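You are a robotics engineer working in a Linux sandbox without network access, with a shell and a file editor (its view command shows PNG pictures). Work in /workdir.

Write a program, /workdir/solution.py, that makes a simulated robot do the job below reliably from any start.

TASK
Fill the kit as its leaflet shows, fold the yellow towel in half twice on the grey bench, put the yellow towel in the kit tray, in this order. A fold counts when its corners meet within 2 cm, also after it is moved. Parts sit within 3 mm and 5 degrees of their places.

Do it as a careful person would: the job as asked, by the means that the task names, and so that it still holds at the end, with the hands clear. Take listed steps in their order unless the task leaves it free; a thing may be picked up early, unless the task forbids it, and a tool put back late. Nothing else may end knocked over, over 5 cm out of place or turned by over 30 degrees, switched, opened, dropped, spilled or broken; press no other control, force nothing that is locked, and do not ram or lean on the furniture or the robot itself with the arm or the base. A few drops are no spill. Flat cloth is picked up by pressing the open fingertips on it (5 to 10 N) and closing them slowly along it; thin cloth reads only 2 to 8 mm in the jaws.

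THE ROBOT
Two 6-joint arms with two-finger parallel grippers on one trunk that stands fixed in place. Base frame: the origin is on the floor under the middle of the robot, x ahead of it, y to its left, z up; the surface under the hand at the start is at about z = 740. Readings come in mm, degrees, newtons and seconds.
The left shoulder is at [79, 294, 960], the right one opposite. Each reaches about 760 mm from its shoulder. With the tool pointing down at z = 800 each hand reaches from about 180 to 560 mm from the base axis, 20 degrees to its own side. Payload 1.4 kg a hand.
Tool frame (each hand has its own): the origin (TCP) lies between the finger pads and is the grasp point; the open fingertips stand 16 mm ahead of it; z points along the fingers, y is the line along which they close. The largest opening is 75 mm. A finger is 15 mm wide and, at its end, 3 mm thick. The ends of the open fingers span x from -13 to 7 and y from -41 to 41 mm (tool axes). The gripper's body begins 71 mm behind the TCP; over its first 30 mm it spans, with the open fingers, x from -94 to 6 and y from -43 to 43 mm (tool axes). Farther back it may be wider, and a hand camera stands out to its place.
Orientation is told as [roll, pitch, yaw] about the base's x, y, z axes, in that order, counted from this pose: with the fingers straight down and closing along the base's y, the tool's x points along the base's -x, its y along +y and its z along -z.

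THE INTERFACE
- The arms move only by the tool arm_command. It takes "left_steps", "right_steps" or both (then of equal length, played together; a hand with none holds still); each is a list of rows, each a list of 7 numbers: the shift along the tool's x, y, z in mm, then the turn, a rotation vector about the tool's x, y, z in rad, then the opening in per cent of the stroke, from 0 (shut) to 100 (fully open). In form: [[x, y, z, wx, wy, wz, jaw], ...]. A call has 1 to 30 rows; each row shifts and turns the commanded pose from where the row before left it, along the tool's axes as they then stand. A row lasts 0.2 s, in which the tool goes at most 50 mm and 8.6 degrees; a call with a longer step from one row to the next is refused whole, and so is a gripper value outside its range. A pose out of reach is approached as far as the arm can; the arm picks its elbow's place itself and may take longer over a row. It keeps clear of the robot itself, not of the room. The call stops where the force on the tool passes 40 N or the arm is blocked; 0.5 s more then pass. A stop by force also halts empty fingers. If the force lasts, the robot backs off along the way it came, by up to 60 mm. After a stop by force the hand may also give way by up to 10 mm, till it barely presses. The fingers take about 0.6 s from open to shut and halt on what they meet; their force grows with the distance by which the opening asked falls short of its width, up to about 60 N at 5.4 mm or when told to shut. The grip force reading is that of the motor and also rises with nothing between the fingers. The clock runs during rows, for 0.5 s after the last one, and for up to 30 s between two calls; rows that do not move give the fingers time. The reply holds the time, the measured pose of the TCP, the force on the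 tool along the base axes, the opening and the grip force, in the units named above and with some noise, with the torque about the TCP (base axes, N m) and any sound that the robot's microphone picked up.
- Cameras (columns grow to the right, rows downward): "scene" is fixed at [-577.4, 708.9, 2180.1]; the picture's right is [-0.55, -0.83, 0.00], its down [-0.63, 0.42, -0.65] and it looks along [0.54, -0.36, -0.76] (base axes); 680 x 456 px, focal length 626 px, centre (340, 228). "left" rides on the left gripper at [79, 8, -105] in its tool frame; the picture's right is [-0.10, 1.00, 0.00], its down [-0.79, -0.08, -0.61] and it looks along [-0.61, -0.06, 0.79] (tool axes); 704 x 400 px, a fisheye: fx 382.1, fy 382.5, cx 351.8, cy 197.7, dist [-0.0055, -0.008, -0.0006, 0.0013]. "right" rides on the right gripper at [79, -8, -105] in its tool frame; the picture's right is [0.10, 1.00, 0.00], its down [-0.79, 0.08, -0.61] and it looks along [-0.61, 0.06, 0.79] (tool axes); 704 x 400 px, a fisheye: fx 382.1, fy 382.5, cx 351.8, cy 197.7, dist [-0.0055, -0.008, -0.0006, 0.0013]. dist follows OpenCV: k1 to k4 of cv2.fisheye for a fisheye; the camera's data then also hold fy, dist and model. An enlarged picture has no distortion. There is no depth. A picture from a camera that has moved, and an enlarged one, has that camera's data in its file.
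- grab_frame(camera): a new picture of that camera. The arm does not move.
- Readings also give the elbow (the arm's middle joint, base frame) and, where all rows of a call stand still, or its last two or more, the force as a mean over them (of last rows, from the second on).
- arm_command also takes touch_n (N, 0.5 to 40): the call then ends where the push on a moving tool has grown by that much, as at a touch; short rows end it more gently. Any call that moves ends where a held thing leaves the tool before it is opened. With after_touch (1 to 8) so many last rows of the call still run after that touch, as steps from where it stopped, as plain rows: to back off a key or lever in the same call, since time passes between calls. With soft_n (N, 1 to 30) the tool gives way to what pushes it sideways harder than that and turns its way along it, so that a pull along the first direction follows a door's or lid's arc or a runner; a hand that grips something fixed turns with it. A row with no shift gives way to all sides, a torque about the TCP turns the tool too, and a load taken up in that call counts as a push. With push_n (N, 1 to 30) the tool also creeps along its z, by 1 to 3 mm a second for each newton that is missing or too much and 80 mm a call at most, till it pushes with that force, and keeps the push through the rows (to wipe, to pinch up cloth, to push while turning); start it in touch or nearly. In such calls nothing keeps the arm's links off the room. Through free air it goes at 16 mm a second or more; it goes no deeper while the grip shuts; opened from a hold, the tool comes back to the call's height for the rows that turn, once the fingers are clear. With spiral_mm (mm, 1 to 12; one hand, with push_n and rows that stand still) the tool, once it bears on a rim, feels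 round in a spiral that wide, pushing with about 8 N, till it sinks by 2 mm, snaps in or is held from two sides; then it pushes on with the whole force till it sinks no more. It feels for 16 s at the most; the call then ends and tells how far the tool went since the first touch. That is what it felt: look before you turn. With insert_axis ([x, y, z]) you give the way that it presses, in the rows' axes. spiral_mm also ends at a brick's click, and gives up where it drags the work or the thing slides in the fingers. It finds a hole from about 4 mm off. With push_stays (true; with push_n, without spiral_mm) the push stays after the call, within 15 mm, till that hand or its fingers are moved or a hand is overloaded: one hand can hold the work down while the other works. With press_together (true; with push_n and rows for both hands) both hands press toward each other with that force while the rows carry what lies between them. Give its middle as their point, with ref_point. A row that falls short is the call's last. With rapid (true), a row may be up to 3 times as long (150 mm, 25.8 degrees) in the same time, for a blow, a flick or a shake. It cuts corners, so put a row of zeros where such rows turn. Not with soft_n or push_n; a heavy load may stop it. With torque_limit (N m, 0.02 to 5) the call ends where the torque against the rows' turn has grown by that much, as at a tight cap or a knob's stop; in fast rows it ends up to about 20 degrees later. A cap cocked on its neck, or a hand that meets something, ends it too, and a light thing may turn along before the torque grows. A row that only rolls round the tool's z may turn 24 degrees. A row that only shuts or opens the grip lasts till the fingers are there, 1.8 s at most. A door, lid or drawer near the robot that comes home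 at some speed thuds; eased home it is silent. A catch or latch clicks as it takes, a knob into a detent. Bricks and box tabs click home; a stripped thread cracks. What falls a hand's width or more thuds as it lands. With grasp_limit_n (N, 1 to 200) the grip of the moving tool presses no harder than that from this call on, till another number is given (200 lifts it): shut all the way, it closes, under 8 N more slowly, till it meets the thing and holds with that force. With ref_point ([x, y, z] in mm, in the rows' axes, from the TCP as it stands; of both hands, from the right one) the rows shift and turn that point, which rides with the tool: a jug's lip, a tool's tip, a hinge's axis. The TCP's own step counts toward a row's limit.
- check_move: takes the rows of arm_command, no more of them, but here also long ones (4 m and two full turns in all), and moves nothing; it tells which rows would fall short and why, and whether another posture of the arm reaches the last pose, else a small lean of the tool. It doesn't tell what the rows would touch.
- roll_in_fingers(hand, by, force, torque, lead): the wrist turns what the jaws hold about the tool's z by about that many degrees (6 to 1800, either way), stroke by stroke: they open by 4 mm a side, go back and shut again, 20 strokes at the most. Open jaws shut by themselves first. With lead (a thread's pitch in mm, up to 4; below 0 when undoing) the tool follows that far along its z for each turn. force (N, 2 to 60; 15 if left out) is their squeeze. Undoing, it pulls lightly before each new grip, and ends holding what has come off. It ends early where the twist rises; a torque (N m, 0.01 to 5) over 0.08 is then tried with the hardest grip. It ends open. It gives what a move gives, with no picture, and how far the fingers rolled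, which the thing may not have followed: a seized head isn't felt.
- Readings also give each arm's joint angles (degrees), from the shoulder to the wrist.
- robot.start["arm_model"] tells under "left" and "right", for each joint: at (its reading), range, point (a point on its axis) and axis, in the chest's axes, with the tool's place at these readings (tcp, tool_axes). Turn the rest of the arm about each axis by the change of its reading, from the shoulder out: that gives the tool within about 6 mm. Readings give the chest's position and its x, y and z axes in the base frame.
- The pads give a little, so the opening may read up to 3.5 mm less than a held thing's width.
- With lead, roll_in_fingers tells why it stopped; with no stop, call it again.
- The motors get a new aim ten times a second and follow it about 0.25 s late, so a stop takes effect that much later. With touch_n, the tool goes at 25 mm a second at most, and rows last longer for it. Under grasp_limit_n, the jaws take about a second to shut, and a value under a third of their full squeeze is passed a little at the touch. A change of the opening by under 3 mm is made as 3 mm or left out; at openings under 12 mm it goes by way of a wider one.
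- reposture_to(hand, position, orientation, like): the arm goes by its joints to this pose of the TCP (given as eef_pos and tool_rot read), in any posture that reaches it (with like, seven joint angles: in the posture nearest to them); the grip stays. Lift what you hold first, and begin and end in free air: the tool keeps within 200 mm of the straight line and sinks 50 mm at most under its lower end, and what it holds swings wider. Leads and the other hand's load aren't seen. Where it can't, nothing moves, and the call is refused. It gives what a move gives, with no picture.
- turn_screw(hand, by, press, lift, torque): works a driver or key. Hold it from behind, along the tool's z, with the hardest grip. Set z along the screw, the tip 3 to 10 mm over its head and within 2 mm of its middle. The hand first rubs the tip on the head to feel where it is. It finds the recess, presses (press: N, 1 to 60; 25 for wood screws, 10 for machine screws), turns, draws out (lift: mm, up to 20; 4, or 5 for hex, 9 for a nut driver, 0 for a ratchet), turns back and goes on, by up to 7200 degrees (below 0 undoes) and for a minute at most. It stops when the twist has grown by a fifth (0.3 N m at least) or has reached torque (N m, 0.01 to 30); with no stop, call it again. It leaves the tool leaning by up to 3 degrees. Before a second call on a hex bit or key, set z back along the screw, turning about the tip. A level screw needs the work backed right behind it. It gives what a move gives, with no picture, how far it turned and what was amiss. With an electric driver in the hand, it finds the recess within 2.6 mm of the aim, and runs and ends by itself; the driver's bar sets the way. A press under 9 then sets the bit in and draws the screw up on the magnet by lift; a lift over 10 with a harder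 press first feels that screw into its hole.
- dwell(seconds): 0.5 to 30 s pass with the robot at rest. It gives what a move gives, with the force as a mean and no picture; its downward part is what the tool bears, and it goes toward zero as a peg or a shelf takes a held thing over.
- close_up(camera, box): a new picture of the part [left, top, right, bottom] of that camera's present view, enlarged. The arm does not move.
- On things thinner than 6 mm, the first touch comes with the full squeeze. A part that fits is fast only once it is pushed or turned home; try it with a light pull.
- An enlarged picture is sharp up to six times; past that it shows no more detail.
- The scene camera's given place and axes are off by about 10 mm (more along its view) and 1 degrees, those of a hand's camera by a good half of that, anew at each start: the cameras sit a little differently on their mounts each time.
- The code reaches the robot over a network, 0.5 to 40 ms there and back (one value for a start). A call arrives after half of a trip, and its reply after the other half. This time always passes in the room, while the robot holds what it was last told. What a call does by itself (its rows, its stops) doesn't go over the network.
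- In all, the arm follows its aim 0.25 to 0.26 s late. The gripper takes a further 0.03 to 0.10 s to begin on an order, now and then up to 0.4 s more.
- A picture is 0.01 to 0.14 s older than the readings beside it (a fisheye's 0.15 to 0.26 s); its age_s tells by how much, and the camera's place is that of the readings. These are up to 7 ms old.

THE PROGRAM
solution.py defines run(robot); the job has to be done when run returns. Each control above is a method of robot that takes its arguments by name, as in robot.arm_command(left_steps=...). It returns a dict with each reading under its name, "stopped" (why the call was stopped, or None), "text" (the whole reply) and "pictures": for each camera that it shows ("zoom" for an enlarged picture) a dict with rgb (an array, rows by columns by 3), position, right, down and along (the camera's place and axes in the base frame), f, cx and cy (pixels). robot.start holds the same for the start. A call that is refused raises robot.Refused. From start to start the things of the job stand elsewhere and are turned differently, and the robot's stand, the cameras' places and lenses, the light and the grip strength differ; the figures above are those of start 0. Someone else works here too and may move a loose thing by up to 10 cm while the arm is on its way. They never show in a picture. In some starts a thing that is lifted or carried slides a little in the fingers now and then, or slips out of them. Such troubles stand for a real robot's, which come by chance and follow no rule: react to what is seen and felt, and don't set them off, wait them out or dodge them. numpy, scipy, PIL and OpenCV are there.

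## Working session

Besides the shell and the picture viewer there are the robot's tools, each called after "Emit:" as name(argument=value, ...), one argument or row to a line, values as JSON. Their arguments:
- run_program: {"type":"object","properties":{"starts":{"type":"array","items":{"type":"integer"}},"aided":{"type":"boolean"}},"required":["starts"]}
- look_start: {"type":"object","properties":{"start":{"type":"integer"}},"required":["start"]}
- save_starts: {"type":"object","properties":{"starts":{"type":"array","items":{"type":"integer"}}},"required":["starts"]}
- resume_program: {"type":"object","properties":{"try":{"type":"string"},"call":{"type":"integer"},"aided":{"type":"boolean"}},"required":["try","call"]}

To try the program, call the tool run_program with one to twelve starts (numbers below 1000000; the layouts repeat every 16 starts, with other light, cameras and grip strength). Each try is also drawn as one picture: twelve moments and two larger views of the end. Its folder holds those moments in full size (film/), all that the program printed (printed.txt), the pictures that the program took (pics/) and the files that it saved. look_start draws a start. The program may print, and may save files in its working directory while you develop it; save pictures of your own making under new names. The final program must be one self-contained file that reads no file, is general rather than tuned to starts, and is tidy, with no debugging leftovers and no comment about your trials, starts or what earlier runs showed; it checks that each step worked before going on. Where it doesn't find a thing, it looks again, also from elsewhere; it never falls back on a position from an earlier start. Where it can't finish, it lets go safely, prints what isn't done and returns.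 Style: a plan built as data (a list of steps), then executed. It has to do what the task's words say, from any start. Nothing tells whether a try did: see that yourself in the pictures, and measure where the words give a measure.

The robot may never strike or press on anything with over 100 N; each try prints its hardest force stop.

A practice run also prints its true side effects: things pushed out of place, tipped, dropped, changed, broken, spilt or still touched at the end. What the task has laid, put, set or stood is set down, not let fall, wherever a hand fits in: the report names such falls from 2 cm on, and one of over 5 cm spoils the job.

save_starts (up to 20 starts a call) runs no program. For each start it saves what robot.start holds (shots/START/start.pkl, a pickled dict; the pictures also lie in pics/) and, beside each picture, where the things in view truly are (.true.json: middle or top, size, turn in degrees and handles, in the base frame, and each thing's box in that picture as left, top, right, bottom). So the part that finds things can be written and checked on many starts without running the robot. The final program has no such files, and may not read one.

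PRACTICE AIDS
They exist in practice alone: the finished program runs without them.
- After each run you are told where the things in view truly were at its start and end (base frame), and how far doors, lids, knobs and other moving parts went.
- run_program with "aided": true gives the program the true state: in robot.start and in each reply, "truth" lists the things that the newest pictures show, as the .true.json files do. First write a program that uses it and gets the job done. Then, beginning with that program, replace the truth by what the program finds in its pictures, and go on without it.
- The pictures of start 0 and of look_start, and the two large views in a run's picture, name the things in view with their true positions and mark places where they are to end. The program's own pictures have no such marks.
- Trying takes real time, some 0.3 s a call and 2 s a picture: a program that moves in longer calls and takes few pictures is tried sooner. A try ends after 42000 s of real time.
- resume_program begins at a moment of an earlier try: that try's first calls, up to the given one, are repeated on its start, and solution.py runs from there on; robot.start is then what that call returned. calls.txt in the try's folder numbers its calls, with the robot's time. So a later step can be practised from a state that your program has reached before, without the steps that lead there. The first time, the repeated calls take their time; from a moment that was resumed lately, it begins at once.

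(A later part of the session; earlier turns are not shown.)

```bash
cd /workdir && wc -l src/*.py && cat dev/m5.py && cat src/i_fold.py src/j_plan.py
```

```text
   495 src/a_base.py
   158 src/b_tray.py
   213 src/c_cell.py
   281 src/d_parts.py
    81 src/e_leaflet.py
   298 src/f_kit.py
   187 src/g_towel.py
   286 src/h_cloth.py
   235 src/i_fold.py
    83 src/j_plan.py
  2317 total
def lay2(h,end,hang):
    w=h.work
    st=[(hang+90,hang+14,0),(hang+30,hang-6,5),(hang-15,hang-30,10),(.55*hang+15,.5*hang,20),(45,26,35),(0,9,40)]
    F=[end@twist([x,0,z,0,-t,0]) for x,z,t in st]
    h.go(F[:1],20,rest=4);say(w,'hung');peek(w)
    h.go(F[1:],15,rest=1);say(w,'laid')
    w.set_jaws({a:16 for a in h.hands})
    h.go([end@twist([-35,0,30,0,-40,0]),end@twist([-45,0,100,0,-10,0])],12)
    w.expect_towel(end,[-50,-190],[hang+30,190])
def mid1(w):
    hem,span,_=hem_grips(w)
    width,depth=TOWEL_SIDES if span<TOWEL_SIDE-5 else TOWEL_SIDES[::-1];ax=heading(hem[:3,0])
    tools=plan_pinch(w,apply(hem,[[depth/2,s*(width/2-45),0] for s in(-1,1)]),[ax]*2,[ax+np.array([-90,90])]*2)
    hover(w,tools,50);pinch(w,tools);log(span,tips(w,hem),rel(hem))
    h=Hanger(w,w.arms,ax+180);h.widen(4)
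    h.go([at_height(h.frame,z) for z in(60,depth/2+5)],15)
    lay2(h,ahead(w,310,50),depth/2-25)
def mid2(w):
    see_towel(w,3);closeups(w)
    frame,(width,depth),_=w.towel.rectangle();yaw=heading(frame[:3,0]);a=w.right
    t=plan_pinch(w,[apply(frame,[7-width/2,0,0])],[yaw+90],[yaw],0,[a])
    hover(w,t,70);pinch(w,t);log(tips(w,frame),rel(frame));full(w,a)
    w.set_jaws({a:30});w.move({a:[a.tool,shifted(a.tool,50*UP)]},step=12);full(w,a)
    t=plan_pinch(w,[frame[:3,3]],[yaw+90],[yaw],0,[a]);a.jaw=44
    w.move({a:[shifted(t[a],50*UP)]},rest=1)
    pinch(w,t);log(tips(w,frame),rel(frame));full(w,a)
    h=Hanger(w,[a],yaw+90);h.go([at_height(h.frame,z) for z in(60,depth/2)],15)
    lay2(h,ahead(w,365,-110,90),depth/2-30)
    see_towel(w,5);Rig.k=14;closeups(w)
@guarded
def run(robot):
    w,k=restore(robot);Rig.k=12
    for a in w.arms:a.squeeze=0
    if k<13:mid1(w);checkpoint(w,13,'mid1')
    mid2(w)


# ---------------------------------------------------------------- folding the towel

def ahead(work, x, y, yaw=0.0):
    """The frame on the bench that faces as the robot does, so far ahead and to the left of the point between its shoulders."""
    return pose(raised((work.left.shoulder + work.right.shoulder) / 2), yawed(work.facing)) @ pose([x, y, 0], yawed(yaw))


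def slide_tray(work, goal):
    """Take the tray by its side wall and slide it to this pose."""
    arm, wall = work.right, np.array([-15, TRAY_WALL / 2 - TRAY_HALF[1], 11])
    work.park(work.left)
    for _ in range(4):
        refind_tray(work, arm)
        distance, angle = gap(work.tray, goal)
        if distance < 12 and angle < 5:
            return
        leans = np.arange(-20, 45, 4)
        grips = tip_pose(wall, hand_axes(0, leans))
        room = np.min([hand_room(work, arm, tray @ grips, 30) for tray in (work.tray, goal)], 0)
        grip = grips[np.argmax(np.minimum(room, 1) - 0.01 * abs(leans))]
        arm.jaw = 30
        work.swing(arm, shifted(work.tray @ grip, 35 * UP))
        work.move({arm: [work.tray @ grip]}, step=10)
        work.set_jaws({arm: 0}, grasp_limit_n=40)
        if arm.width > TRAY_WALL / 3:
            work.move({arm: [goal @ grip]}, step=12, rest=1)
            work.settle({arm: goal @ grip}, 4)
            work.bear_down([arm], 0)
            work.tray = levelled(arm.tool @ inverse(grip))
        work.set_jaws({arm: 30})
        work.move({arm: [shifted(arm.tool, 50 * UP)]}, step=15)
    raise Failure("the tray would not slide")


def make_room(work):
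    """Slide the tray to the right, out of the way of the towel."""
    y = np.clip(ahead(work, 380, -400)[1, 3], BENCH[0, 1] + TRAY_HALF[1] + 25, 0)
    slide_tray(work, pose([0, y, 0]))


def trail_out(work):
    """Lift the towel by the corner that stands out most, or failing that anywhere, and trail it out across the bench."""
    shape = work.towel
    middle = shape.points.mean(0)
    corners = sorted(shape.corners(), key=lambda corner: corner.doubt - length(corner.tip - middle) / 20 + work.random.uniform())
    spots = [corner.hem(side) for corner in corners for side in (1, -1)]
    spots += [(0.7 * point + 0.3 * middle, 90) for point in shape.points[::30]]
    plans = (plan_pinch(work, [place], [axis], [(axis - 90, axis + 90)], 10, [work.left]) for place, axis in spots)
    tools = next(filter(None, plans), None)
    if tools is None:
        raise Failure("the towel cannot be reached")
    log('trail', [(a.hand, t[:2, 3]) for a, t in tools.items()])
    hover(work, tools, 50)
    pinch(work, tools)
    hanger = Hanger(work, tools, work.facing + 90)
    hanger.go([at_height(hanger.frame, 180)])
    hanger.lay(ahead(work, 390, -110, 90), 1.3 * TOWEL_SIDE)


def hang_out(work, tools):
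    """Lift the towel by two spots of its rim, stretch it and lay it down toward the robot."""
    hover(work, tools, 50)
    pinch(work, tools)
    hanger = Hanger(work, tools, work.facing)
    hanger.go([at_height(hanger.frame, 120), at_height(ahead(work, 420, 50), TOWEL_SIDE + 30)])
    if hanger.loaded:
        hanger.tighten()
    hanger.lay(ahead(work, 295, 50), TOWEL_SIDE - 25, 80)


def edge_grips(work):
    """Pinches at the two corners of the outline that most likely span one of the towel's edges, or None."""
    shape, pairs = work.towel, []
    for first, second in itertools.permutations(shape.corners(), 2):
        span, along = length(second.tip - first.tip), unit(second.tip - first.tip)
        bulge = -((shape.points - first.tip) @ left_of(along)).min()
        doubt = (min(first.doubt, 3) + min(second.doubt, 3) + max((span - TOWEL_SIDE) / 15, (TOWEL_SIDE - span) / 35) + bulge / 30
                 - (1.5 if shape.share > 0.45 else 0.3) * along @ toward(work.facing + 90) + work.random.uniform(0, 0.4))
        if span > 0.62 * TOWEL_SIDE and doubt < 8:
            pairs.append((doubt, *zip(first.hem(1), second.hem(-1))))
    for doubt, places, axes in sorted(pairs, key=lambda pair: pair[0]):
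        tools = plan_pinch(work, places, axes, np.add.outer(axes, [-90, 90]), 20)
        log('pair', round(doubt, 1), np.ravel(places).round(), np.round(axes), tools is not None)
        if tools:
            return tools
    return None


def hem_grips(work):
    """A whole far hem of the towel, its length and the pinches near its corners, or None."""
    for hem, span in work.towel.whole_hems():
        yaw, places = heading(-hem[:3, 0]), apply(hem, [[13, side * (span / 2 - 37), 0] for side in (-1, 1)])
        tools = abs(wrapped(yaw - work.facing)) < 35 and plan_pinch(work, places, [yaw + 90] * 2, [yaw] * 2)
        if tools:
            return hem, span, tools
    return None


def spread_towel(work):
    """Lift the towel and lay it out again till a whole hem lies ready; where that brings no gain, start afresh from a corner."""
    for count in range(10):
        see_towel(work)
        if work.towel.share > 0.58 and hem_grips(work):
            return
        tools = edge_grips(work) if count % 5 or (count == 0 and work.towel.share > 0.58) else None
        if tools:
            hang_out(work, tools)
        else:
            trail_out(work)
        mark(work)
    raise Failure("the towel does not lie open yet")


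def fold_once(work):
    """Hang the towel up by its far hem, trail its other hem onto the bench and bring the held one down on that."""
    guess, span, tools = hem_grips(work)
    width, depth = TOWEL_SIDES if span < TOWEL_SIDE - 5 else TOWEL_SIDES[::-1]
    hover(work, tools, 50)
    work.tag = 'hem'
    hem = lying_end(work, guess, span, map(work.look, work.arms))
    pinch(work, {arm: hem @ inverse(guess) @ tool for arm, tool in tools.items()}, hem[:3, 3])
    log(round(span), tips(work, hem), [round(-57 * a.tool[2, 0]) for a in work.arms])
    hanger, end = Hanger(work, work.arms, heading(hem[:3, 0])), ahead(work, 450, 40, 180)
    grip = inverse(hem) @ hanger.frame
    hang, bar = depth - grip[0, 3], end @ grip @ pose([-grip[0, 3], 0, 0])
    hanger.widen(max(width - span - 2, 0))
    hanger.go([hanger.frame @ twist([x, 0, z, 0, tilt, 0]) for x, z, tilt in ((8, 35, 25), (40, 115, 50), (60, 255, 55))])
    hanger.go([bar @ twist([-95, 0, hang + 25, 0, 60, 0])], rest=5)
    say(work, 'hung')
    stations = ((-87, hang + 11, 60), (25, hang - 24, 60), (75, hang - 52, 60), (135, hang - 132, 60), (110, 100, 40),
                (90, 55, 20), (75, 20, 0))
    hanger.go([bar @ twist([x, 0, z, 0, tilt, 0]) for x, z, tilt in stations], 20, 2)
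    if not hanger.loaded:
        raise Failure("the towel slipped from the fingers")
    end = lying_end(work, end, width, map(work.look, work.arms))
    log(rel(end))
    hanger.widen(2)
    hanger.go([shifted(end @ grip, z * UP) for z in (16, 11)], 8, 1)
    work.settle({arm: arm.aim for arm in work.arms})
    work.move({arm: [shifted(arm.aim, -7 * UP)] for arm in work.arms}, step=3)
    log(tips(work, end), rel(end))
    work.expect_towel(end, [-30, -width / 2 - 30], [200, width / 2 + 30])
    work.towel_size = np.array([depth / 2, width])
    unpinch(work, end[:3, 3])
    log(rel(end))
    smooth(work, end, width)
    rise(work, work.arms)


def fold_again(work):
    """Turn the doubled towel's right end over onto its left end with the left hand, and stroke it flat."""
    (left, right), (frame, (width, depth), _) = work.arms, work.towel.rectangle()
    end, guess = (frame @ pose([0, side * depth / 2, 0], yawed(-90 * side)) for side in (1, -1))
    yaw, line, half = heading(frame[:3, 0]), 15, depth / 2
    tools, cost = cheapest({left: pinches(work, left, apply(guess, [16, -line, 0]), yaw + 90, yaw, 3)})
    if cost >= IMPOSSIBLE:
        raise Failure("the towel's right end cannot be reached")
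    hover(work, tools, 60)
    work.tag = ''
    hem = lying_end(work, guess, width, [work.look(left)])
    pinch(work, {left: shifted(tools[left], apply(hem - guess, [0, -line, 0]))}, frame[:3, 3])
    log(tips(work, hem)[0], rel(hem))
    work.expect_towel(end, [-30, -width / 2 - 30], [200, width / 2 + 30])
    work.towel_size = np.array([width, half])
    x, y, _ = apply(inverse(hem) @ left.tool, FINGERTIP * UP)
    arc = []
    for angle in range(160, -1, -20):
        along, up = toward(angle) * [half - x, half - x - 27]
        arc.append(end @ pose([half - along, 6 - y, 10 + up], hand_axes(90, 8 + angle / 15, angle / 4 - 45)))
    work.move({left: [eased(work, {left: tip @ pose(-FINGERTIP * UP)})[left] for tip in arc]}, 15, 2)
    work.settle({left: left.aim}, 2, 2)
    log(tips(work, end)[0], left.width, rel(end))
    if not has_cloth(left):
        raise Failure("the towel slipped from the fingers")
    pin = apply(end, [half - 34, line, 0])
    hold_down(work, right, pin)
    full(work, right)
    work_jaws(work, [left], [12, 18, 18], end[:3, 3] - 500 * UP)
    work.move({left: [shifted(left.tool, x * end[:3, 0] + z * UP) for x, z in ((-45, 18), (-50, 50))]}, step=10)
    log(rel(end))
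    full(work, right)
    for goal in apply(end, [[-25, line, 0], [-20, 20 - width / 2, 0], [-20, width / 2 - 14, 0]]):
        stroke(work, left, pin + 45 * unit(goal - pin), goal)
        log(rel(end))
    rise(work, work.arms)


def check_fold(work, layers):
    """See that the towel's outline is the rectangle that the last fold should have left."""
    see_towel(work, 1.0 + layers)
    _, size, stray = work.towel.rectangle()
    excess = size - work.towel_size
    closeups(work)
    if excess.min() < -14 or excess.max() > 14 or stray > 12:
        raise Failure("the towel's corners do not meet")


def stow_towel(work):
    """Take the folded towel by its crease, turn it toward the tray and draw it over the wall into the bay."""
    size, hanger = work.towel.rectangle()[1], take_crease(work)
    middle = pose([size[1] / 2 - 24, 0, 0])
    end = work.tray @ pose(BAY_MIDDLE, yawed(90)) @ inverse(middle)
    turning = at_height(hanger.frame, 36) @ middle, end @ pose([260, 0, 32]) @ middle @ pose([0, 0, 0], yawed(0))
    hanger.go([blend(*turning, share) @ inverse(middle) for share in np.linspace(0, 1, 6)], 10)
    say(work, 'turned')
    hanger.go([end @ pose([x, 0, z]) for x, z in ((215, 90), (140, 90), (65, 60), (0, 26))], 12, 1)
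    work_jaws(work, hanger.hands, [14, 20, 20], hanger.frame[:3, 3] - 100 * UP)
    hanger.go([end @ pose([-42, 0, 42]), end @ pose([-70, 0, 80])], 8)
    say(work, 'out')
    work.expect_towel(work.tray, [-70, -130], [170, 130])


def pat_towel(work):
    """Press the four stacked corners flat."""
    see_towel(work, TRAY_FLOOR + 5, convex=True)
    pat(work, work.towel.quadrangle()[2])


def check_tray(work):
    """See that the towel lies inside the tray's bay, still folded."""
    see_towel(work, TRAY_FLOOR + 5, convex=True)
    _, size, stray = work.towel.rectangle()
    closeups(work)
    if abs(apply(inverse(work.tray), raised(work.towel.points)) - BAY_MIDDLE).max() > TRAY_HALF[1]:
        raise Failure("the towel is not inside the bay")
    if abs(size - work.towel_size).max() > 18 or stray > 18:
        raise Failure("the towel has come unfolded")


def fetch_tray(work):
    """Slide the tray back to where it was found."""
    if gap(work.tray, np.eye(4))[0] > 12:
        slide_tray(work, np.eye(4))


# ---------------------------------------------------------------- the plan

def let_go(work):
    """Lower whatever the hands hold, release it and rise clear."""
    for arm in work.arms:
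        arm.forget_command()
    laden = [arm for arm in work.arms if arm.jaw < 5 and has_cloth(arm)]
    if laden:
        lowered = {arm: [at_height(arm.tool, min(arm.tool[2, 3], GRIP_HEIGHT - PAD_AHEAD))] for arm in laden}
        work.move(lowered, step=10, touch_n=12)
        work.set_jaws({arm: arm.width + JAW_SPARE for arm in laden})
    low = [arm for arm in work.arms if arm.tool[2, 3] < 80]
    if low:
        work.move({arm: [drawn_back(arm.tool), at_height(work.outward(arm, drawn_back(arm.tool), 60 * (len(low) - 1)), 110)]
                   for arm in low}, step=12)


def clear_hands(work):
    for arm in work.arms:
        work.park(arm)


@dataclass(frozen=True)
class Step:
    """One step of the plan. When it fails, the work is taken up again `back` steps before it."""

    task: str
    action: Callable
    arguments: tuple = ()
    back: int = 0
    tries: int = 2


JOB = [
    Step("find the kit tray", find_tray),
    Step("calibrate the left arm", calibrate_arm, ("left",)),
    Step("calibrate the right arm", calibrate_arm, ("right",)),
    Step("find the leaflet", find_leaflet),
    Step("read the leaflet", read_leaflet, back=1),
    Step("find the kit's parts", find_parts),
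    Step("put the ink jars in their pockets", fill_pockets, ("jar",), back=1, tries=3),
    Step("put the stamps in their pockets", fill_pockets, ("stamp",), back=2, tries=3),
    Step("check the kit", check_kit, back=3, tries=3),
    Step("slide the tray aside", make_room),
    Step("spread the towel", spread_towel, tries=8),
    Step("fold the towel once", fold_once, back=1, tries=5),
    Step("check the first fold", check_fold, (2,), back=2, tries=6),
    Step("fold the towel again", fold_again, back=1, tries=5),
    Step("check the second fold", check_fold, (4,), back=4, tries=6),
    Step("put the towel in the tray", stow_towel, back=1, tries=6),
    Step("pat the towel's corners flat", pat_towel),
    Step("check the towel in the tray", check_tray, back=7, tries=4),
]
TIDYING = [
    Step("slide the tray back", fetch_tray),
    Step("take the hands clear", clear_hands),
]


def execute(work, plan):
    """Work through the plan; returns the steps that are left undone."""
    position, failures = 0, Counter()
    while position < len(plan):
        step = plan[position]
        try:
            step.action(work, *step.arguments)
            position += 1
        except (Failure, work.robot.Refused) as trouble:
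            print(f"Trouble in the step '{step.task}': {trouble}.")
            let_go(work)
            failures[step] += 1
            if failures[step] == step.tries:
                break
            position -= step.back
    return plan[position:]


def run(robot):
    work = Workplace(robot)
    undone = execute(work, JOB) + execute(work, TIDYING)
    print("Not done: " + "; ".join(step.task for step in undone) if undone else "The job is done.")
```

```bash
cd /workdir && cat src/h_cloth.py
```

```text
# ---------------------------------------------------------------- handling cloth

PINCH_FORCE, CLOTH_SQUEEZE = 7.0, 3.5
# Turns of a hand about the axes of a hanger, those that disturb the cloth least coming first.
NUDGE_COST = np.array([1, 0.3, 1.3])
NUDGES = np.array(sorted(itertools.product(range(-72, 73, 8), repeat=3), key=lambda angles: length(NUDGE_COST * angles)))
IMPOSSIBLE = 1000


def tip_pose(place, axes):
    """The hand's pose with the lowest edge of its fingertips at this place."""
    drop = np.minimum(axes[..., 2, 0] * 7, axes[..., 2, 0] * -13)
    return pose(place - FINGERTIP * axes[..., 2] - drop[..., None] * UP, axes)


def hand_room(work, arm, tools, opening=20.0):
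    """How freely the hand can take each pose; negative where it cannot."""
    room = np.minimum(arm.slack(tools) - 2, arm.body_room(tools) - 8)
    shape = hand_points(arm, opening)
    points, margin = apply_each(tools[room > 0], shape), np.where(shape[:, 2] > -20, -10, 8)
    rooms = [points[..., 2] - margin, work.leaflet_room(points) - 10, work.tray_room(points) - margin / 2,
             parts_room(work, points, None) - 4]
    room[room > 0] = np.minimum(room[room > 0], np.min(rooms, (0, 2), initial=10))
    return room


def cheapest(choices):
    """Given each hand's poses with their costs: the best set in which the arms keep apart, and its cost."""
    picks = {arm: np.argsort(costs)[:90] for arm, (_, costs) in choices.items()}
    tools, costs = ([choices[arm][column][pick] for arm, pick in picks.items()] for column in (0, 1))
    total = costs[0]
    if len(choices) == 2:
        total = np.add.outer(*costs) + crowding(arms_apart(*zip(choices, tools)) / 3 - 4)
    best = np.unravel_index(np.argmin(total), total.shape)
    return {arm: poses[k] for arm, poses, k in zip(choices, tools, best)}, total[best]


def crowding(room):
    """The cost of having so little room."""
    return 5 * np.maximum(5 - room, 0) + IMPOSSIBLE * (room <= 0)


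def eased(work, tools, bar=np.eye(4)):
    """The poses nearest to these that the hands can take with their fingertips in the same places."""
    for count, enough in ((1, 15), (300, IMPOSSIBLE), (len(NUDGES), np.inf)):
        turns = bar[:3, :3] @ turn(np.radians(NUDGES[:count])) @ bar[:3, :3].T
        choices = {}
        for arm, tool in tools.items():
            poses = pose(apply(tool, FINGERTIP * UP), turns @ tool[:3, :3]) @ pose(-FINGERTIP * UP)
            choices[arm] = poses, length(NUDGES[:count] * NUDGE_COST) + crowding(hand_room(work, arm, poses))
        best, cost = cheapest(choices)
        if cost < enough:
            break
    return best


def pinches(work, arm, place, axes, yaws, tilt=0.0):
    """Poses with their costs for a pinch along one of the headings `axes`, the middle one for choice.

    The hand faces roughly one of the `yaws`; `tilt` lowers the finger at the back.
    """
    axis, yaw, lean = (values.ravel() for values in np.meshgrid(axes, yaws, np.arange(-30, 55, 3)))
    tilts = turn(np.radians(tilt) * raised(toward(axis - 90)))
    tools = tip_pose(place, tilts @ hand_axes(axis + 90 * np.sign(wrapped(yaw - axis)), lean))
    room = np.minimum(hand_room(work, arm, tools, 55), arm.slack(shifted(tools, 40 * UP)))
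    return tools, abs(lean) + 1.7 * abs(axis - np.mean(axes)) + 12 * abs(arm.angles_for(tools)[:, 5]) + crowding(room)


def plan_pinch(work, places, axes, yaws, play=0, hands=None):
    """The best hands and poses for pinches at one or two places on the bench, or None."""
    places, slews = raised(places), np.arange(-play, play + 1, 10)
    places[:, 2] = TRAY_FLOOR * (work.tray_room(places + UP) < 0)
    teams = [arms for arms in itertools.permutations(hands or work.arms, len(places))
             if (places[0] - places[-1]) @ (arms[0].shoulder - arms[-1].shoulder) >= 0]
    plans = [cheapest({arm: pinches(work, arm, place, axis + slews, yaw)
                       for arm, place, axis, yaw in zip(arms, places, axes, yaws)}) for arms in teams]
    tools, cost = min(plans, key=lambda plan: plan[1])
    return tools if cost < IMPOSSIBLE else None


def has_cloth(arm):
    return arm.squeeze > CLOTH_SQUEEZE / 3


def clamp(work, arms):
    """Shut the jaws by degrees till they just hold the cloth; a hard squeeze would jam its layers into each other."""
    for opening in (6.0, 4.4, 3.0, 2.0, 1.0):
        loose = {arm: opening for arm in arms if arm.squeeze < CLOTH_SQUEEZE and arm.jaw > opening + 0.1}
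        if loose:
            work.set_jaws(loose)
            log('  clamp', opening, [(a.width, a.squeeze) for a in loose])


def hover(work, tools, opening):
    """Bring the open hands over these poses, each from its own side."""
    for arm in work.arms:
        if arm not in tools:
            work.park(arm)
    above = eased(work, {arm: work.outward(arm, shifted(tools[arm], 85 * UP), 120 * (len(tools) - 1)) for arm in tools})
    for arm in sorted(above, key=work.is_parked):
        arm.jaw = opening
        work.reach(arm, above[arm], 120)
    work.move({arm: [shifted(tool, 55 * UP)] for arm, tool in tools.items()}, step=20, rest=1)


def pinch(work, tools, anchor=None):
    """Press the hovering fingertips on the cloth and gather it."""
    opening = max(arm.jaw for arm in tools)
    work.move({arm: [shifted(tool, 12 * UP)] for arm, tool in tools.items()}, step=20, rest=1)
    work.move({arm: [shifted(tool, UP)] for arm, tool in tools.items()}, step=6)
    work.bear_down(tools, PINCH_FORCE)
    if anchor is not None and len(tools) == 1:
        ways = {arm: unit(raised(arm.tool[:3, 1]) * (arm.tool[:3, 1] @ (anchor - arm.tool[:3, 3]))) for arm in tools}
        work.move({arm: [arm.preloaded(arm.tool, PINCH_FORCE * (0.3 * way - UP))] for arm, way in ways.items()}, step=6)
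    work_jaws(work, tools, [*np.arange(9, opening - 3, 4)[::-1], 9], anchor)
    clamp(work, tools)
    say(work, 'shut')
    if not all(map(has_cloth, tools)):
        raise Failure("the fingers did not catch the cloth")


def work_jaws(work, arms, openings, anchor=None):
    """Take the jaws through these openings; the finger nearer to the point `anchor` stays in its place."""
    paths = {}
    for arm in arms:
        way = arm.aim[:3, 1] * [1, 1, abs(arm.aim[2, 1]) > 0.4]
        way *= 0 if anchor is None else np.sign(way @ (anchor - arm.aim[:3, 3]))
        paths[arm] = [shifted(arm.aim, (arm.jaw - opening) / 2 * way) for opening in openings]
    work.follow(paths, openings, grasp_limit_n=9)


def unpinch(work, middle):
    """Stroke out what each hand has gathered with its outer finger, while the other hand holds the cloth down."""
    for arm in work.arms:
        other, tip = work.other(arm), pose(apply(arm.tool, FINGERTIP * UP))
        dip = turn(np.radians(3) * raised(left_of(unit(tip[:2, 3] - middle[:2]))))
        work.move({arm: [arm.preloaded(tip @ pose([0, 0, 0], dip) @ inverse(tip) @ arm.tool, -4 * UP)],
                   other: [other.preloaded(other.tool, -PINCH_FORCE * UP)]}, step=6, rest=1)
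        work_jaws(work, [arm], np.arange(6, 55, 4), middle)


def rise(work, arms):
    """Take the hands up from the cloth, and apart."""
    work.move({arm: [arm.tool] for arm in arms}, step=12)
    work.move({arm: [shifted(arm.tool, 60 * UP)] for arm in arms}, step=12, rest=1)
    above = eased(work, {arm: work.outward(arm, shifted(arm.tool, 50 * UP), 60 * (len(arms) - 1)) for arm in arms})
    work.move({arm: [tool] for arm, tool in above.items()})


def fingertip(work, arm, point):
    """The pose in which the shut hand, leaning in from its own side, touches the cloth at this point."""
    tool = tip_pose(raised(point, 4), hand_axes(work.facing, 8, 36 if arm is work.right else -36))
    return eased(work, {arm: tool})[arm]


def hold_down(work, arm, point):
    """Pin the cloth to the bench."""
    tool, arm.jaw = fingertip(work, arm, point), 0
    work.reach(arm, work.outward(arm, shifted(tool, 70 * UP), 60), 90)
    work.move({arm: [shifted(tool, 30 * UP)]}, rest=1)
    work.move({arm: [tool]}, step=10, rest=1)
    work.bear_down([arm], 9)


def stroke(work, arm, start, end):
    """Draw the shut fingers lightly over the cloth."""
    first, last, arm.jaw = fingertip(work, arm, start), fingertip(work, arm, end), 0
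    work.move({arm: [shifted(first, 40 * UP), shifted(first, 12 * UP), first]}, step=25, rest=1)
    work.move({arm: [arm.preloaded(first, -2 * UP), arm.preloaded(last, -2 * UP), shifted(last, 40 * UP)]}, step=9)


def smooth(work, end, width):
    """Stroke the upper layer out toward each corner of the frame `end`; the left hand is holding it down."""
    for arm, side in ((work.right, 1), (work.left, -1)):
        start, goal = apply(end, [[26, side * 70, 0], [16, side * (width / 2 + 15), 0]])
        rise(work, [arm])
        stroke(work, arm, start, goal)
        log(rel(end))
        if arm is work.right:
            hold_down(work, arm, start)


def take_crease(work):
    """Raise the folded towel's crease with the left hand, so that the right can take all layers by their faces."""
    (left, right), (frame, size, _) = work.arms, work.towel.rectangle()
    crease, axis, inward = frame @ pose([0, -size[1] / 2, 0], yawed(90)), heading(frame[:3, 1]), frame[:3, 1]
    tools, cost = cheapest({left: pinches(work, left, apply(crease, [42, 50, 45]), axis, (axis - 90, axis + 90), 2),
                            right: pinches(work, right, apply(crease, [42, -2, 33]), axis, axis - 90, 50)})
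    log('crease', cost, [(a.hand, round(heading(-t[:3, 0])), round(-t[2, 0] * 57)) for a, t in tools.items()])
    if cost >= IMPOSSIBLE:
        raise Failure("the folded towel cannot be reached")
    bite = {left: shifted(tools[left], -22 * inward - 45 * UP)}
    hover(work, bite, 64)
    pinch(work, bite, frame[:3, 3])
    work.move({left: [tools[left]]}, step=8)
    right.jaw = 56
    work.reach(right, shifted(tools[right], 50 * UP - 70 * inward), 80)
    work.move({right: [shifted(tools[right], 3 * UP - 45 * inward)]}, step=10, rest=1)
    work.move({right: [shifted(tools[right], 2 * UP)]}, step=8, rest=1)
    work.set_jaws({right: 2.5})
    say(work, 'taken')
    work.set_jaws({left: 30})
    work.move({left: [shifted(left.tool, 60 * UP), work.outward(left, shifted(left.tool, 90 * UP), 100)]}, step=15)
    work.park(left)
    say(work, 'alone')
    full(work, right)
    if not has_cloth(right):
        raise Failure("the fingers did not catch all layers")
    return Hanger(work, [right], axis)


class Hanger:
    """The hands that hold the cloth, moved as one rigid bar.

    The bar's frame lies midway between the fingertips, with y along the bar; the cloth trails along x.
    """

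    def __init__(self, work, arms, trailing):
        tips = [apply(arm.tool, FINGERTIP * UP) for arm in arms]
        if len(tips) == 2:
            trailing += wrapped(heading(tips[0] - tips[1]) + 90 - trailing, 180)
        self.work = work
        self.frame = pose(raised(np.mean(tips, 0)), yawed(trailing))
        self.hands = {arm: inverse(at_height(self.frame, tip[2])) @ arm.tool for arm, tip in zip(arms, tips)}
        self.sides = {arm: np.sign(round(apply(hand, FINGERTIP * UP)[1])) for arm, hand in self.hands.items()}

    @property
    def place(self):
        return self.frame[:2, 3]

    @property
    def loaded(self):
        return all(map(has_cloth, self.hands))

    def go(self, frames, step=25.0, rest=0):
        """Carry the bar through these frames."""
        spans = [(*ends, int(max(np.divide(gap(*ends), (170, 35)))) + 1) for ends in zip([self.frame, *frames], frames)]
        frames = [blend(first, second, (k + 1) / count) for first, second, count in spans for k in range(count)]
        stations = [eased(self.work, {arm: frame @ hand for arm, hand in self.hands.items()}, frame) for frame in frames]
        self.work.move({arm: [tools[arm] for tools in stations] for arm in self.hands}, step, rest)
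        self.frame = frames[-1]
        if max(gap(arm.tool, tool)[0] for arm, tool in stations[-1].items()) > 35:
            raise Failure("the hands did not get where they were sent")

    def widen(self, distance):
        self.hands = {arm: shifted(hand, [0, self.sides[arm] * distance / 2, 0]) for arm, hand in self.hands.items()}

    def tighten(self):
        """Draw the hands apart till the cloth holds them back; returns how far apart they are then."""
        for _ in range(10):
            self.widen(24)
            self.go([self.frame], 6, 1)
            asked, span = (length(np.subtract(*(apply(tool, FINGERTIP * UP) for tool in tools)))
                           for tools in (self.hands.values(), [arm.tool for arm in self.hands]))
            if asked - span > 11 or not self.loaded:
                break
        log('taut', asked, span)
        self.widen(span - asked - 3)
        return span

    def lay(self, end, hang, spare=0.0):
        """Trail the cloth, which hangs that far down, onto the bench and let go at the frame `end`; a length `spare` piles up there."""
        stations = [(1.07 * hang + 25, hang + 25, 0), (1.07 * hang, 0.97 * hang, 0), (0.8 * hang, 0.8 * hang, 0),
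                    (0.47 * hang, 0.47 * hang + 5, 10), (spare + 20, spare + 28, 30), (spare, 12, 35)]
        frames = [end @ twist([x - spare, 0, z, 0, -tilt, 0]) for x, z, tilt in stations]
        self.go(frames[:1], rest=3)
        self.go(frames[1:], rest=1)
        self.work.set_jaws({arm: 22 for arm in self.hands})
        self.go([end @ twist([-22, 0, 55, 0, -30, 0])], 15)
        self.widen(90)
        self.go([end @ twist([-10, 0, 110, 0, -10, 0])])
        self.work.expect_towel(end, [-35, -180], [hang - spare + 45, 180])


def pat(work, corner, sweep=False):
    """Press a corner of the cloth flat; with `sweep`, first brush it outward in case it has turned over."""
    way = toward(corner.inward)
    tools = plan_pinch(work, [corner.apex + 18 * way], [corner.inward], [corner.inward + np.array([-90, 90])], 80)
    if tools:
        stations = [(48, 40), (48, 7), (26, 9), (8, 14), (-2, 8), (-4, 3)] if sweep else [(0, 25), (0, 4)]
        hover(work, tools, 0)
        work.move({arm: [shifted(tool, raised(x * way, z)) for x, z in stations] for arm, tool in tools.items()}, 7, 1)
        work.bear_down(tools, 4)
        work.move({arm: [shifted(tool, 60 * UP)] for arm, tool in tools.items()}, step=12)
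```

```bash
cd /workdir && cat src/g_towel.py
```

```text
# ---------------------------------------------------------------- seeing the towel

TOWEL_SIDES = (315.0, 335.0)
TOWEL_SIDE = np.mean(TOWEL_SIDES)
CELL = 2.0


@dataclass
class Corner:
    """A corner of an outline: its tip, where its two sides would meet, their angle and the heading that halves it."""

    tip: np.ndarray
    apex: np.ndarray
    angle: float
    inward: float

    @property
    def bluntness(self):
        return float((self.tip - self.apex) @ toward(self.inward))

    @property
    def doubt(self):
        """How unlike one of the towel's own corners it is."""
        return abs(self.angle - 88) / (15 if self.angle > 88 else 30) + max(self.bluntness - 6, 0) / 5

    def hem(self, side):
        """The place and the axis for a pinch across the side that leaves the corner (1) or leads to it (-1).

        A pinch across the corner itself would leave a dog-ear.
        """
        along = self.inward - side * self.angle / 2
        return self.tip + 32 * toward(along) + 14 * toward(along + 90 * side), along + 90 * side


class Shape:
    """The towel's outline on the bench: points a cell apart, running anticlockwise, and its share of the open towel's area."""

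    def __init__(self, mask, origin, convex):
        contours = cv2.findContours(np.uint8(mask), cv2.RETR_EXTERNAL, cv2.CHAIN_APPROX_NONE)[0]
        contour = max(contours, key=cv2.contourArea)
        contour = cv2.convexHull(contour, clockwise=True) if convex else contour
        points = origin + CELL * contour[:, 0, ::-1]
        run = np.cumsum(length(points - np.roll(points, 1, 0)))
        points = [np.interp(np.arange(0, run[-1], CELL), run, axis, period=run[-1]) for axis in points.T]
        self.points = ndimage.gaussian_filter1d(points, 1.2, mode="wrap").T
        self.share = cv2.contourArea(contour) * (CELL / TOWEL_SIDE) ** 2

    def corners(self):
        def chord(first, last):
            return unit(np.roll(self.points, -last, 0) - np.roll(self.points, -first, 0))

        bend = wrapped(heading(chord(0, 14)) - heading(chord(-14, 0)))
        corners = []
        for k in np.flatnonzero((bend > 28) & (bend == ndimage.maximum_filter1d(bend, 31, mode="wrap"))):
            near, before, after = np.roll(self.points, 12 - k, 0)[:25], chord(-28, -12)[k], chord(12, 28)[k]
            angle = 180 - wrapped(heading(after) - heading(before))
            inward = heading(after) + angle / 2
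            apex = near[0] + before * np.linalg.lstsq(np.c_[before, after], near[-1] - near[0], rcond=0.1)[0][0]
            corners.append(Corner(near[np.argmin(near @ toward(inward))], apex, angle, inward))
        return corners

    def whole_hems(self):
        """The frame (x into the cloth) and the length of each whole edge of the towel that lies straight between flat corners."""
        square = [corner for corner in self.corners() if abs(corner.angle - 90) < 15 and corner.bluntness < 7.5]
        for first, second in itertools.permutations(square, 2):
            along = second.apex - first.apex
            frame = pose(raised(first.apex + along / 2), yawed(heading(along) + 90))
            x, y, _ = apply(inverse(frame), raised(self.points)).T
            strays = abs(x[(x < 60) & (abs(y) < 140)])
            if abs(length(along) - TOWEL_SIDE) < 20 and len(strays) and np.quantile(strays, 0.7) < 7:
                yield frame, length(along)

    def quadrangle(self):
        """The corners of the outline's rectangle: near right, far right, far left and near left."""
        frame, size, _ = self.rectangle()
        apexes = apply(frame, raised(size / 2 * [[-1, -1], [1, -1], [1, 1], [-1, 1]]))[:, :2]
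        return [Corner(self.points[np.argmin(length(self.points - apex))], apex, 90, heading(frame[:3, 0]) + 45 + 90 * k)
                for k, apex in enumerate(apexes)]

    def rectangle(self):
        """The rectangle along the outline's sides: its frame, its size and how far the outline strays from it."""
        middle, size, yaw = cv2.minAreaRect(np.float32(self.points))

        def strays(values):
            x, y, _ = apply(inverse(pose(raised(values[:2]), yawed(values[2]))), raised(self.points)).T
            return outside(abs(x) - values[3] / 2, abs(y) - values[4] / 2)

        usual = wrapped(yaw, 90)
        size = size[::-1] if round((yaw - usual) / 90) % 2 else size
        best = least_squares(strays, [*middle, usual, *size], loss="cauchy", f_scale=2.0).x
        return pose(raised(best[:2]), yawed(best[2])), best[3:], abs(strays(best)).max()


def local_mean(values, mask, spread):
    weights = cv2.GaussianBlur(np.float32(mask), (0, 0), spread / CELL)
    return cv2.GaussianBlur(np.float32(values * mask), (0, 0), spread / CELL) / (weights + 1e-9)


def towel_cells(work, view, cells, steepness):
    """Which cells of the bench this picture shows, and which of them the towel covers."""
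    for order, frame in known_frames(work, None).items():
        view.hide(body_points(order.kind, frame, 3), 2)
    for arm in work.arms:
        for hull in gripper_hulls(arm.width) + [arm.outline(0)[-12:-4]]:
            if apply(inverse(view.frame) @ arm.tool, hull)[:, 2].min() > 40:
                view.hide(apply(arm.tool, hull), 6)
        for middle in arm.balls(arm.tool[None])[0, -7:]:
            if apply(inverse(view.frame), middle)[2] > 70:
                view.hide(middle + 55 * np.r_[view.frame[:3, :2].T, -view.frame[:3, :2].T], 6)
    pixels = view.project(cells)
    colours = sample(balanced(work, view), pixels)
    seen = (sample(view.clear, pixels) > 0.99) & (unit(view.eye - cells)[..., 2] > steepness)
    seen &= work.leaflet_room(cells) > 4
    view.hide(tray_box(work.tray), 3)
    on_bench = seen & (sample(view.clear, pixels) > 0.99)
    saturation = length(chroma(colours)) * seen
    dyed = on_bench & (saturation > 0.55 * np.median(np.r_[saturation[on_bench & (saturation > 0.33)], 0.6]))
    dyed = cv2.morphologyEx(np.uint8(dyed), cv2.MORPH_OPEN, np.ones((3, 3))) > 0
    away = ndimage.distance_transform_edt(~dyed) * CELL
    red, green, blue = np.moveaxis(colours, -1, 0)
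    cloth, bench = local_mean(red, dyed, 16), local_mean(red, on_bench & (away > 12), 20)
    white = on_bench & (away < 22) & (red > np.maximum((cloth + bench) / 2, 1.1 * bench))
    # The tray's wood is yellowish too, but pale where it is lit.
    yellowness = np.maximum(green - blue, red - green) * seen
    in_tray = ~on_bench & (yellowness > 0.62 * np.median(np.r_[yellowness[yellowness > 0.5], [0.8] * 500]))
    return seen, dyed | white | in_tray


def see_towel(work, level=2.0, convex=False):
    """Look at the towel from above, first where it is expected, till all its outline is seen."""
    cells = raised(grid(*BENCH + [[4], [-4]], CELL), level)
    unknown = (work.leaflet_room(cells) > 12) & (parts_room(work, cells, None) > 40)
    mask, votes = np.zeros(cells.shape[:2], bool), np.zeros(cells.shape[:2])
    wanted = work.towel_area
    for _ in range(10):
        wanted = wanted[work.random.permutation(len(wanted))[:80]]
        arm = min(work.arms, key=lambda arm: length(wanted.mean(0) + [0, 200, 0] - arm.shoulder))
        work.park(work.other(arm))
        if not work.face(arm, wanted, border=14, within=650, steepness=0.72).any() and mask.any():
            break
        work.tag = 'towel'
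        seen, cloth = towel_cells(work, work.look(arm), cells, 0.55)
        votes, unknown = votes + 2 * cloth - seen, unknown & ~seen
        mask = ndimage.binary_fill_holes(ndimage.binary_closing(votes > 0, iterations=2))
        labels, _ = ndimage.label(ndimage.binary_opening(mask, iterations=2))
        sizes = np.bincount(labels.ravel(), minlength=2)[1:] * CELL ** 2
        mask = (labels == np.argmax(sizes) + 1) & (sizes.max() > 2500)
        away = ndimage.distance_transform_edt(~mask) * CELL * mask.any()
        if (unknown & ~mask & (away < 7)).sum() < 10:
            break
        wanted = cells[unknown & (away < 70)]
    if not mask.any():
        raise Failure("the towel is nowhere to be seen")
    work.towel = Shape(mask, cells[0, 0, :2], convex)
    work.towel_area = cells[(away > 10) & (away < 20)]
    VIEWS[-1].update(shape=work.towel.points)
    show(work)


def lying_end(work, guess, width, views, level=2.0):
    """The frame of the strip's end, with x along the strip, as these pictures show it."""
    cells = apply(guess, raised(grid([-70, -width / 2 - 45], [50, width / 2 + 45], CELL), level))
    points, covered = [], []
    for view in views:
        seen, cloth = towel_cells(work, view, cells, 0.35)
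        points.append(cells[seen])
        covered.append(cloth[seen])
    points, covered = np.concatenate(points), np.concatenate(covered)

    def frame(values):
        return guess @ pose(raised(values[:2]), yawed(values[2]))

    def misfits(values, blur):
        x, y, _ = apply(inverse(frame(values)), points).T
        return np.r_[0.5 - 0.5 * np.tanh(outside(-x, abs(y) - width / 2) / blur) - covered, 0.01 * values]

    values = np.zeros(3)
    for blur in (12, 3):
        values = least_squares(misfits, values, args=(blur,)).x
    x, y, _ = apply(inverse(frame(values)), points).T
    tips = (x > 2) & (abs(y) < width / 2 - 2) & (x - abs(y) + width / 2 < 30)
    log('lying end', values, covered.mean(), np.mean(abs(misfits(values, 1)) > 0.5), [(t.sum(), covered[t].sum()) for t in (tips & (y > 0), tips & (y < 0))])
    if length(values[:2]) > 60 or abs(values[2]) > 15 or np.mean(abs(misfits(values, 1)) > 0.5) > 0.05:
        raise Failure("the towel's edge does not lie as expected")
    return frame(values)
```

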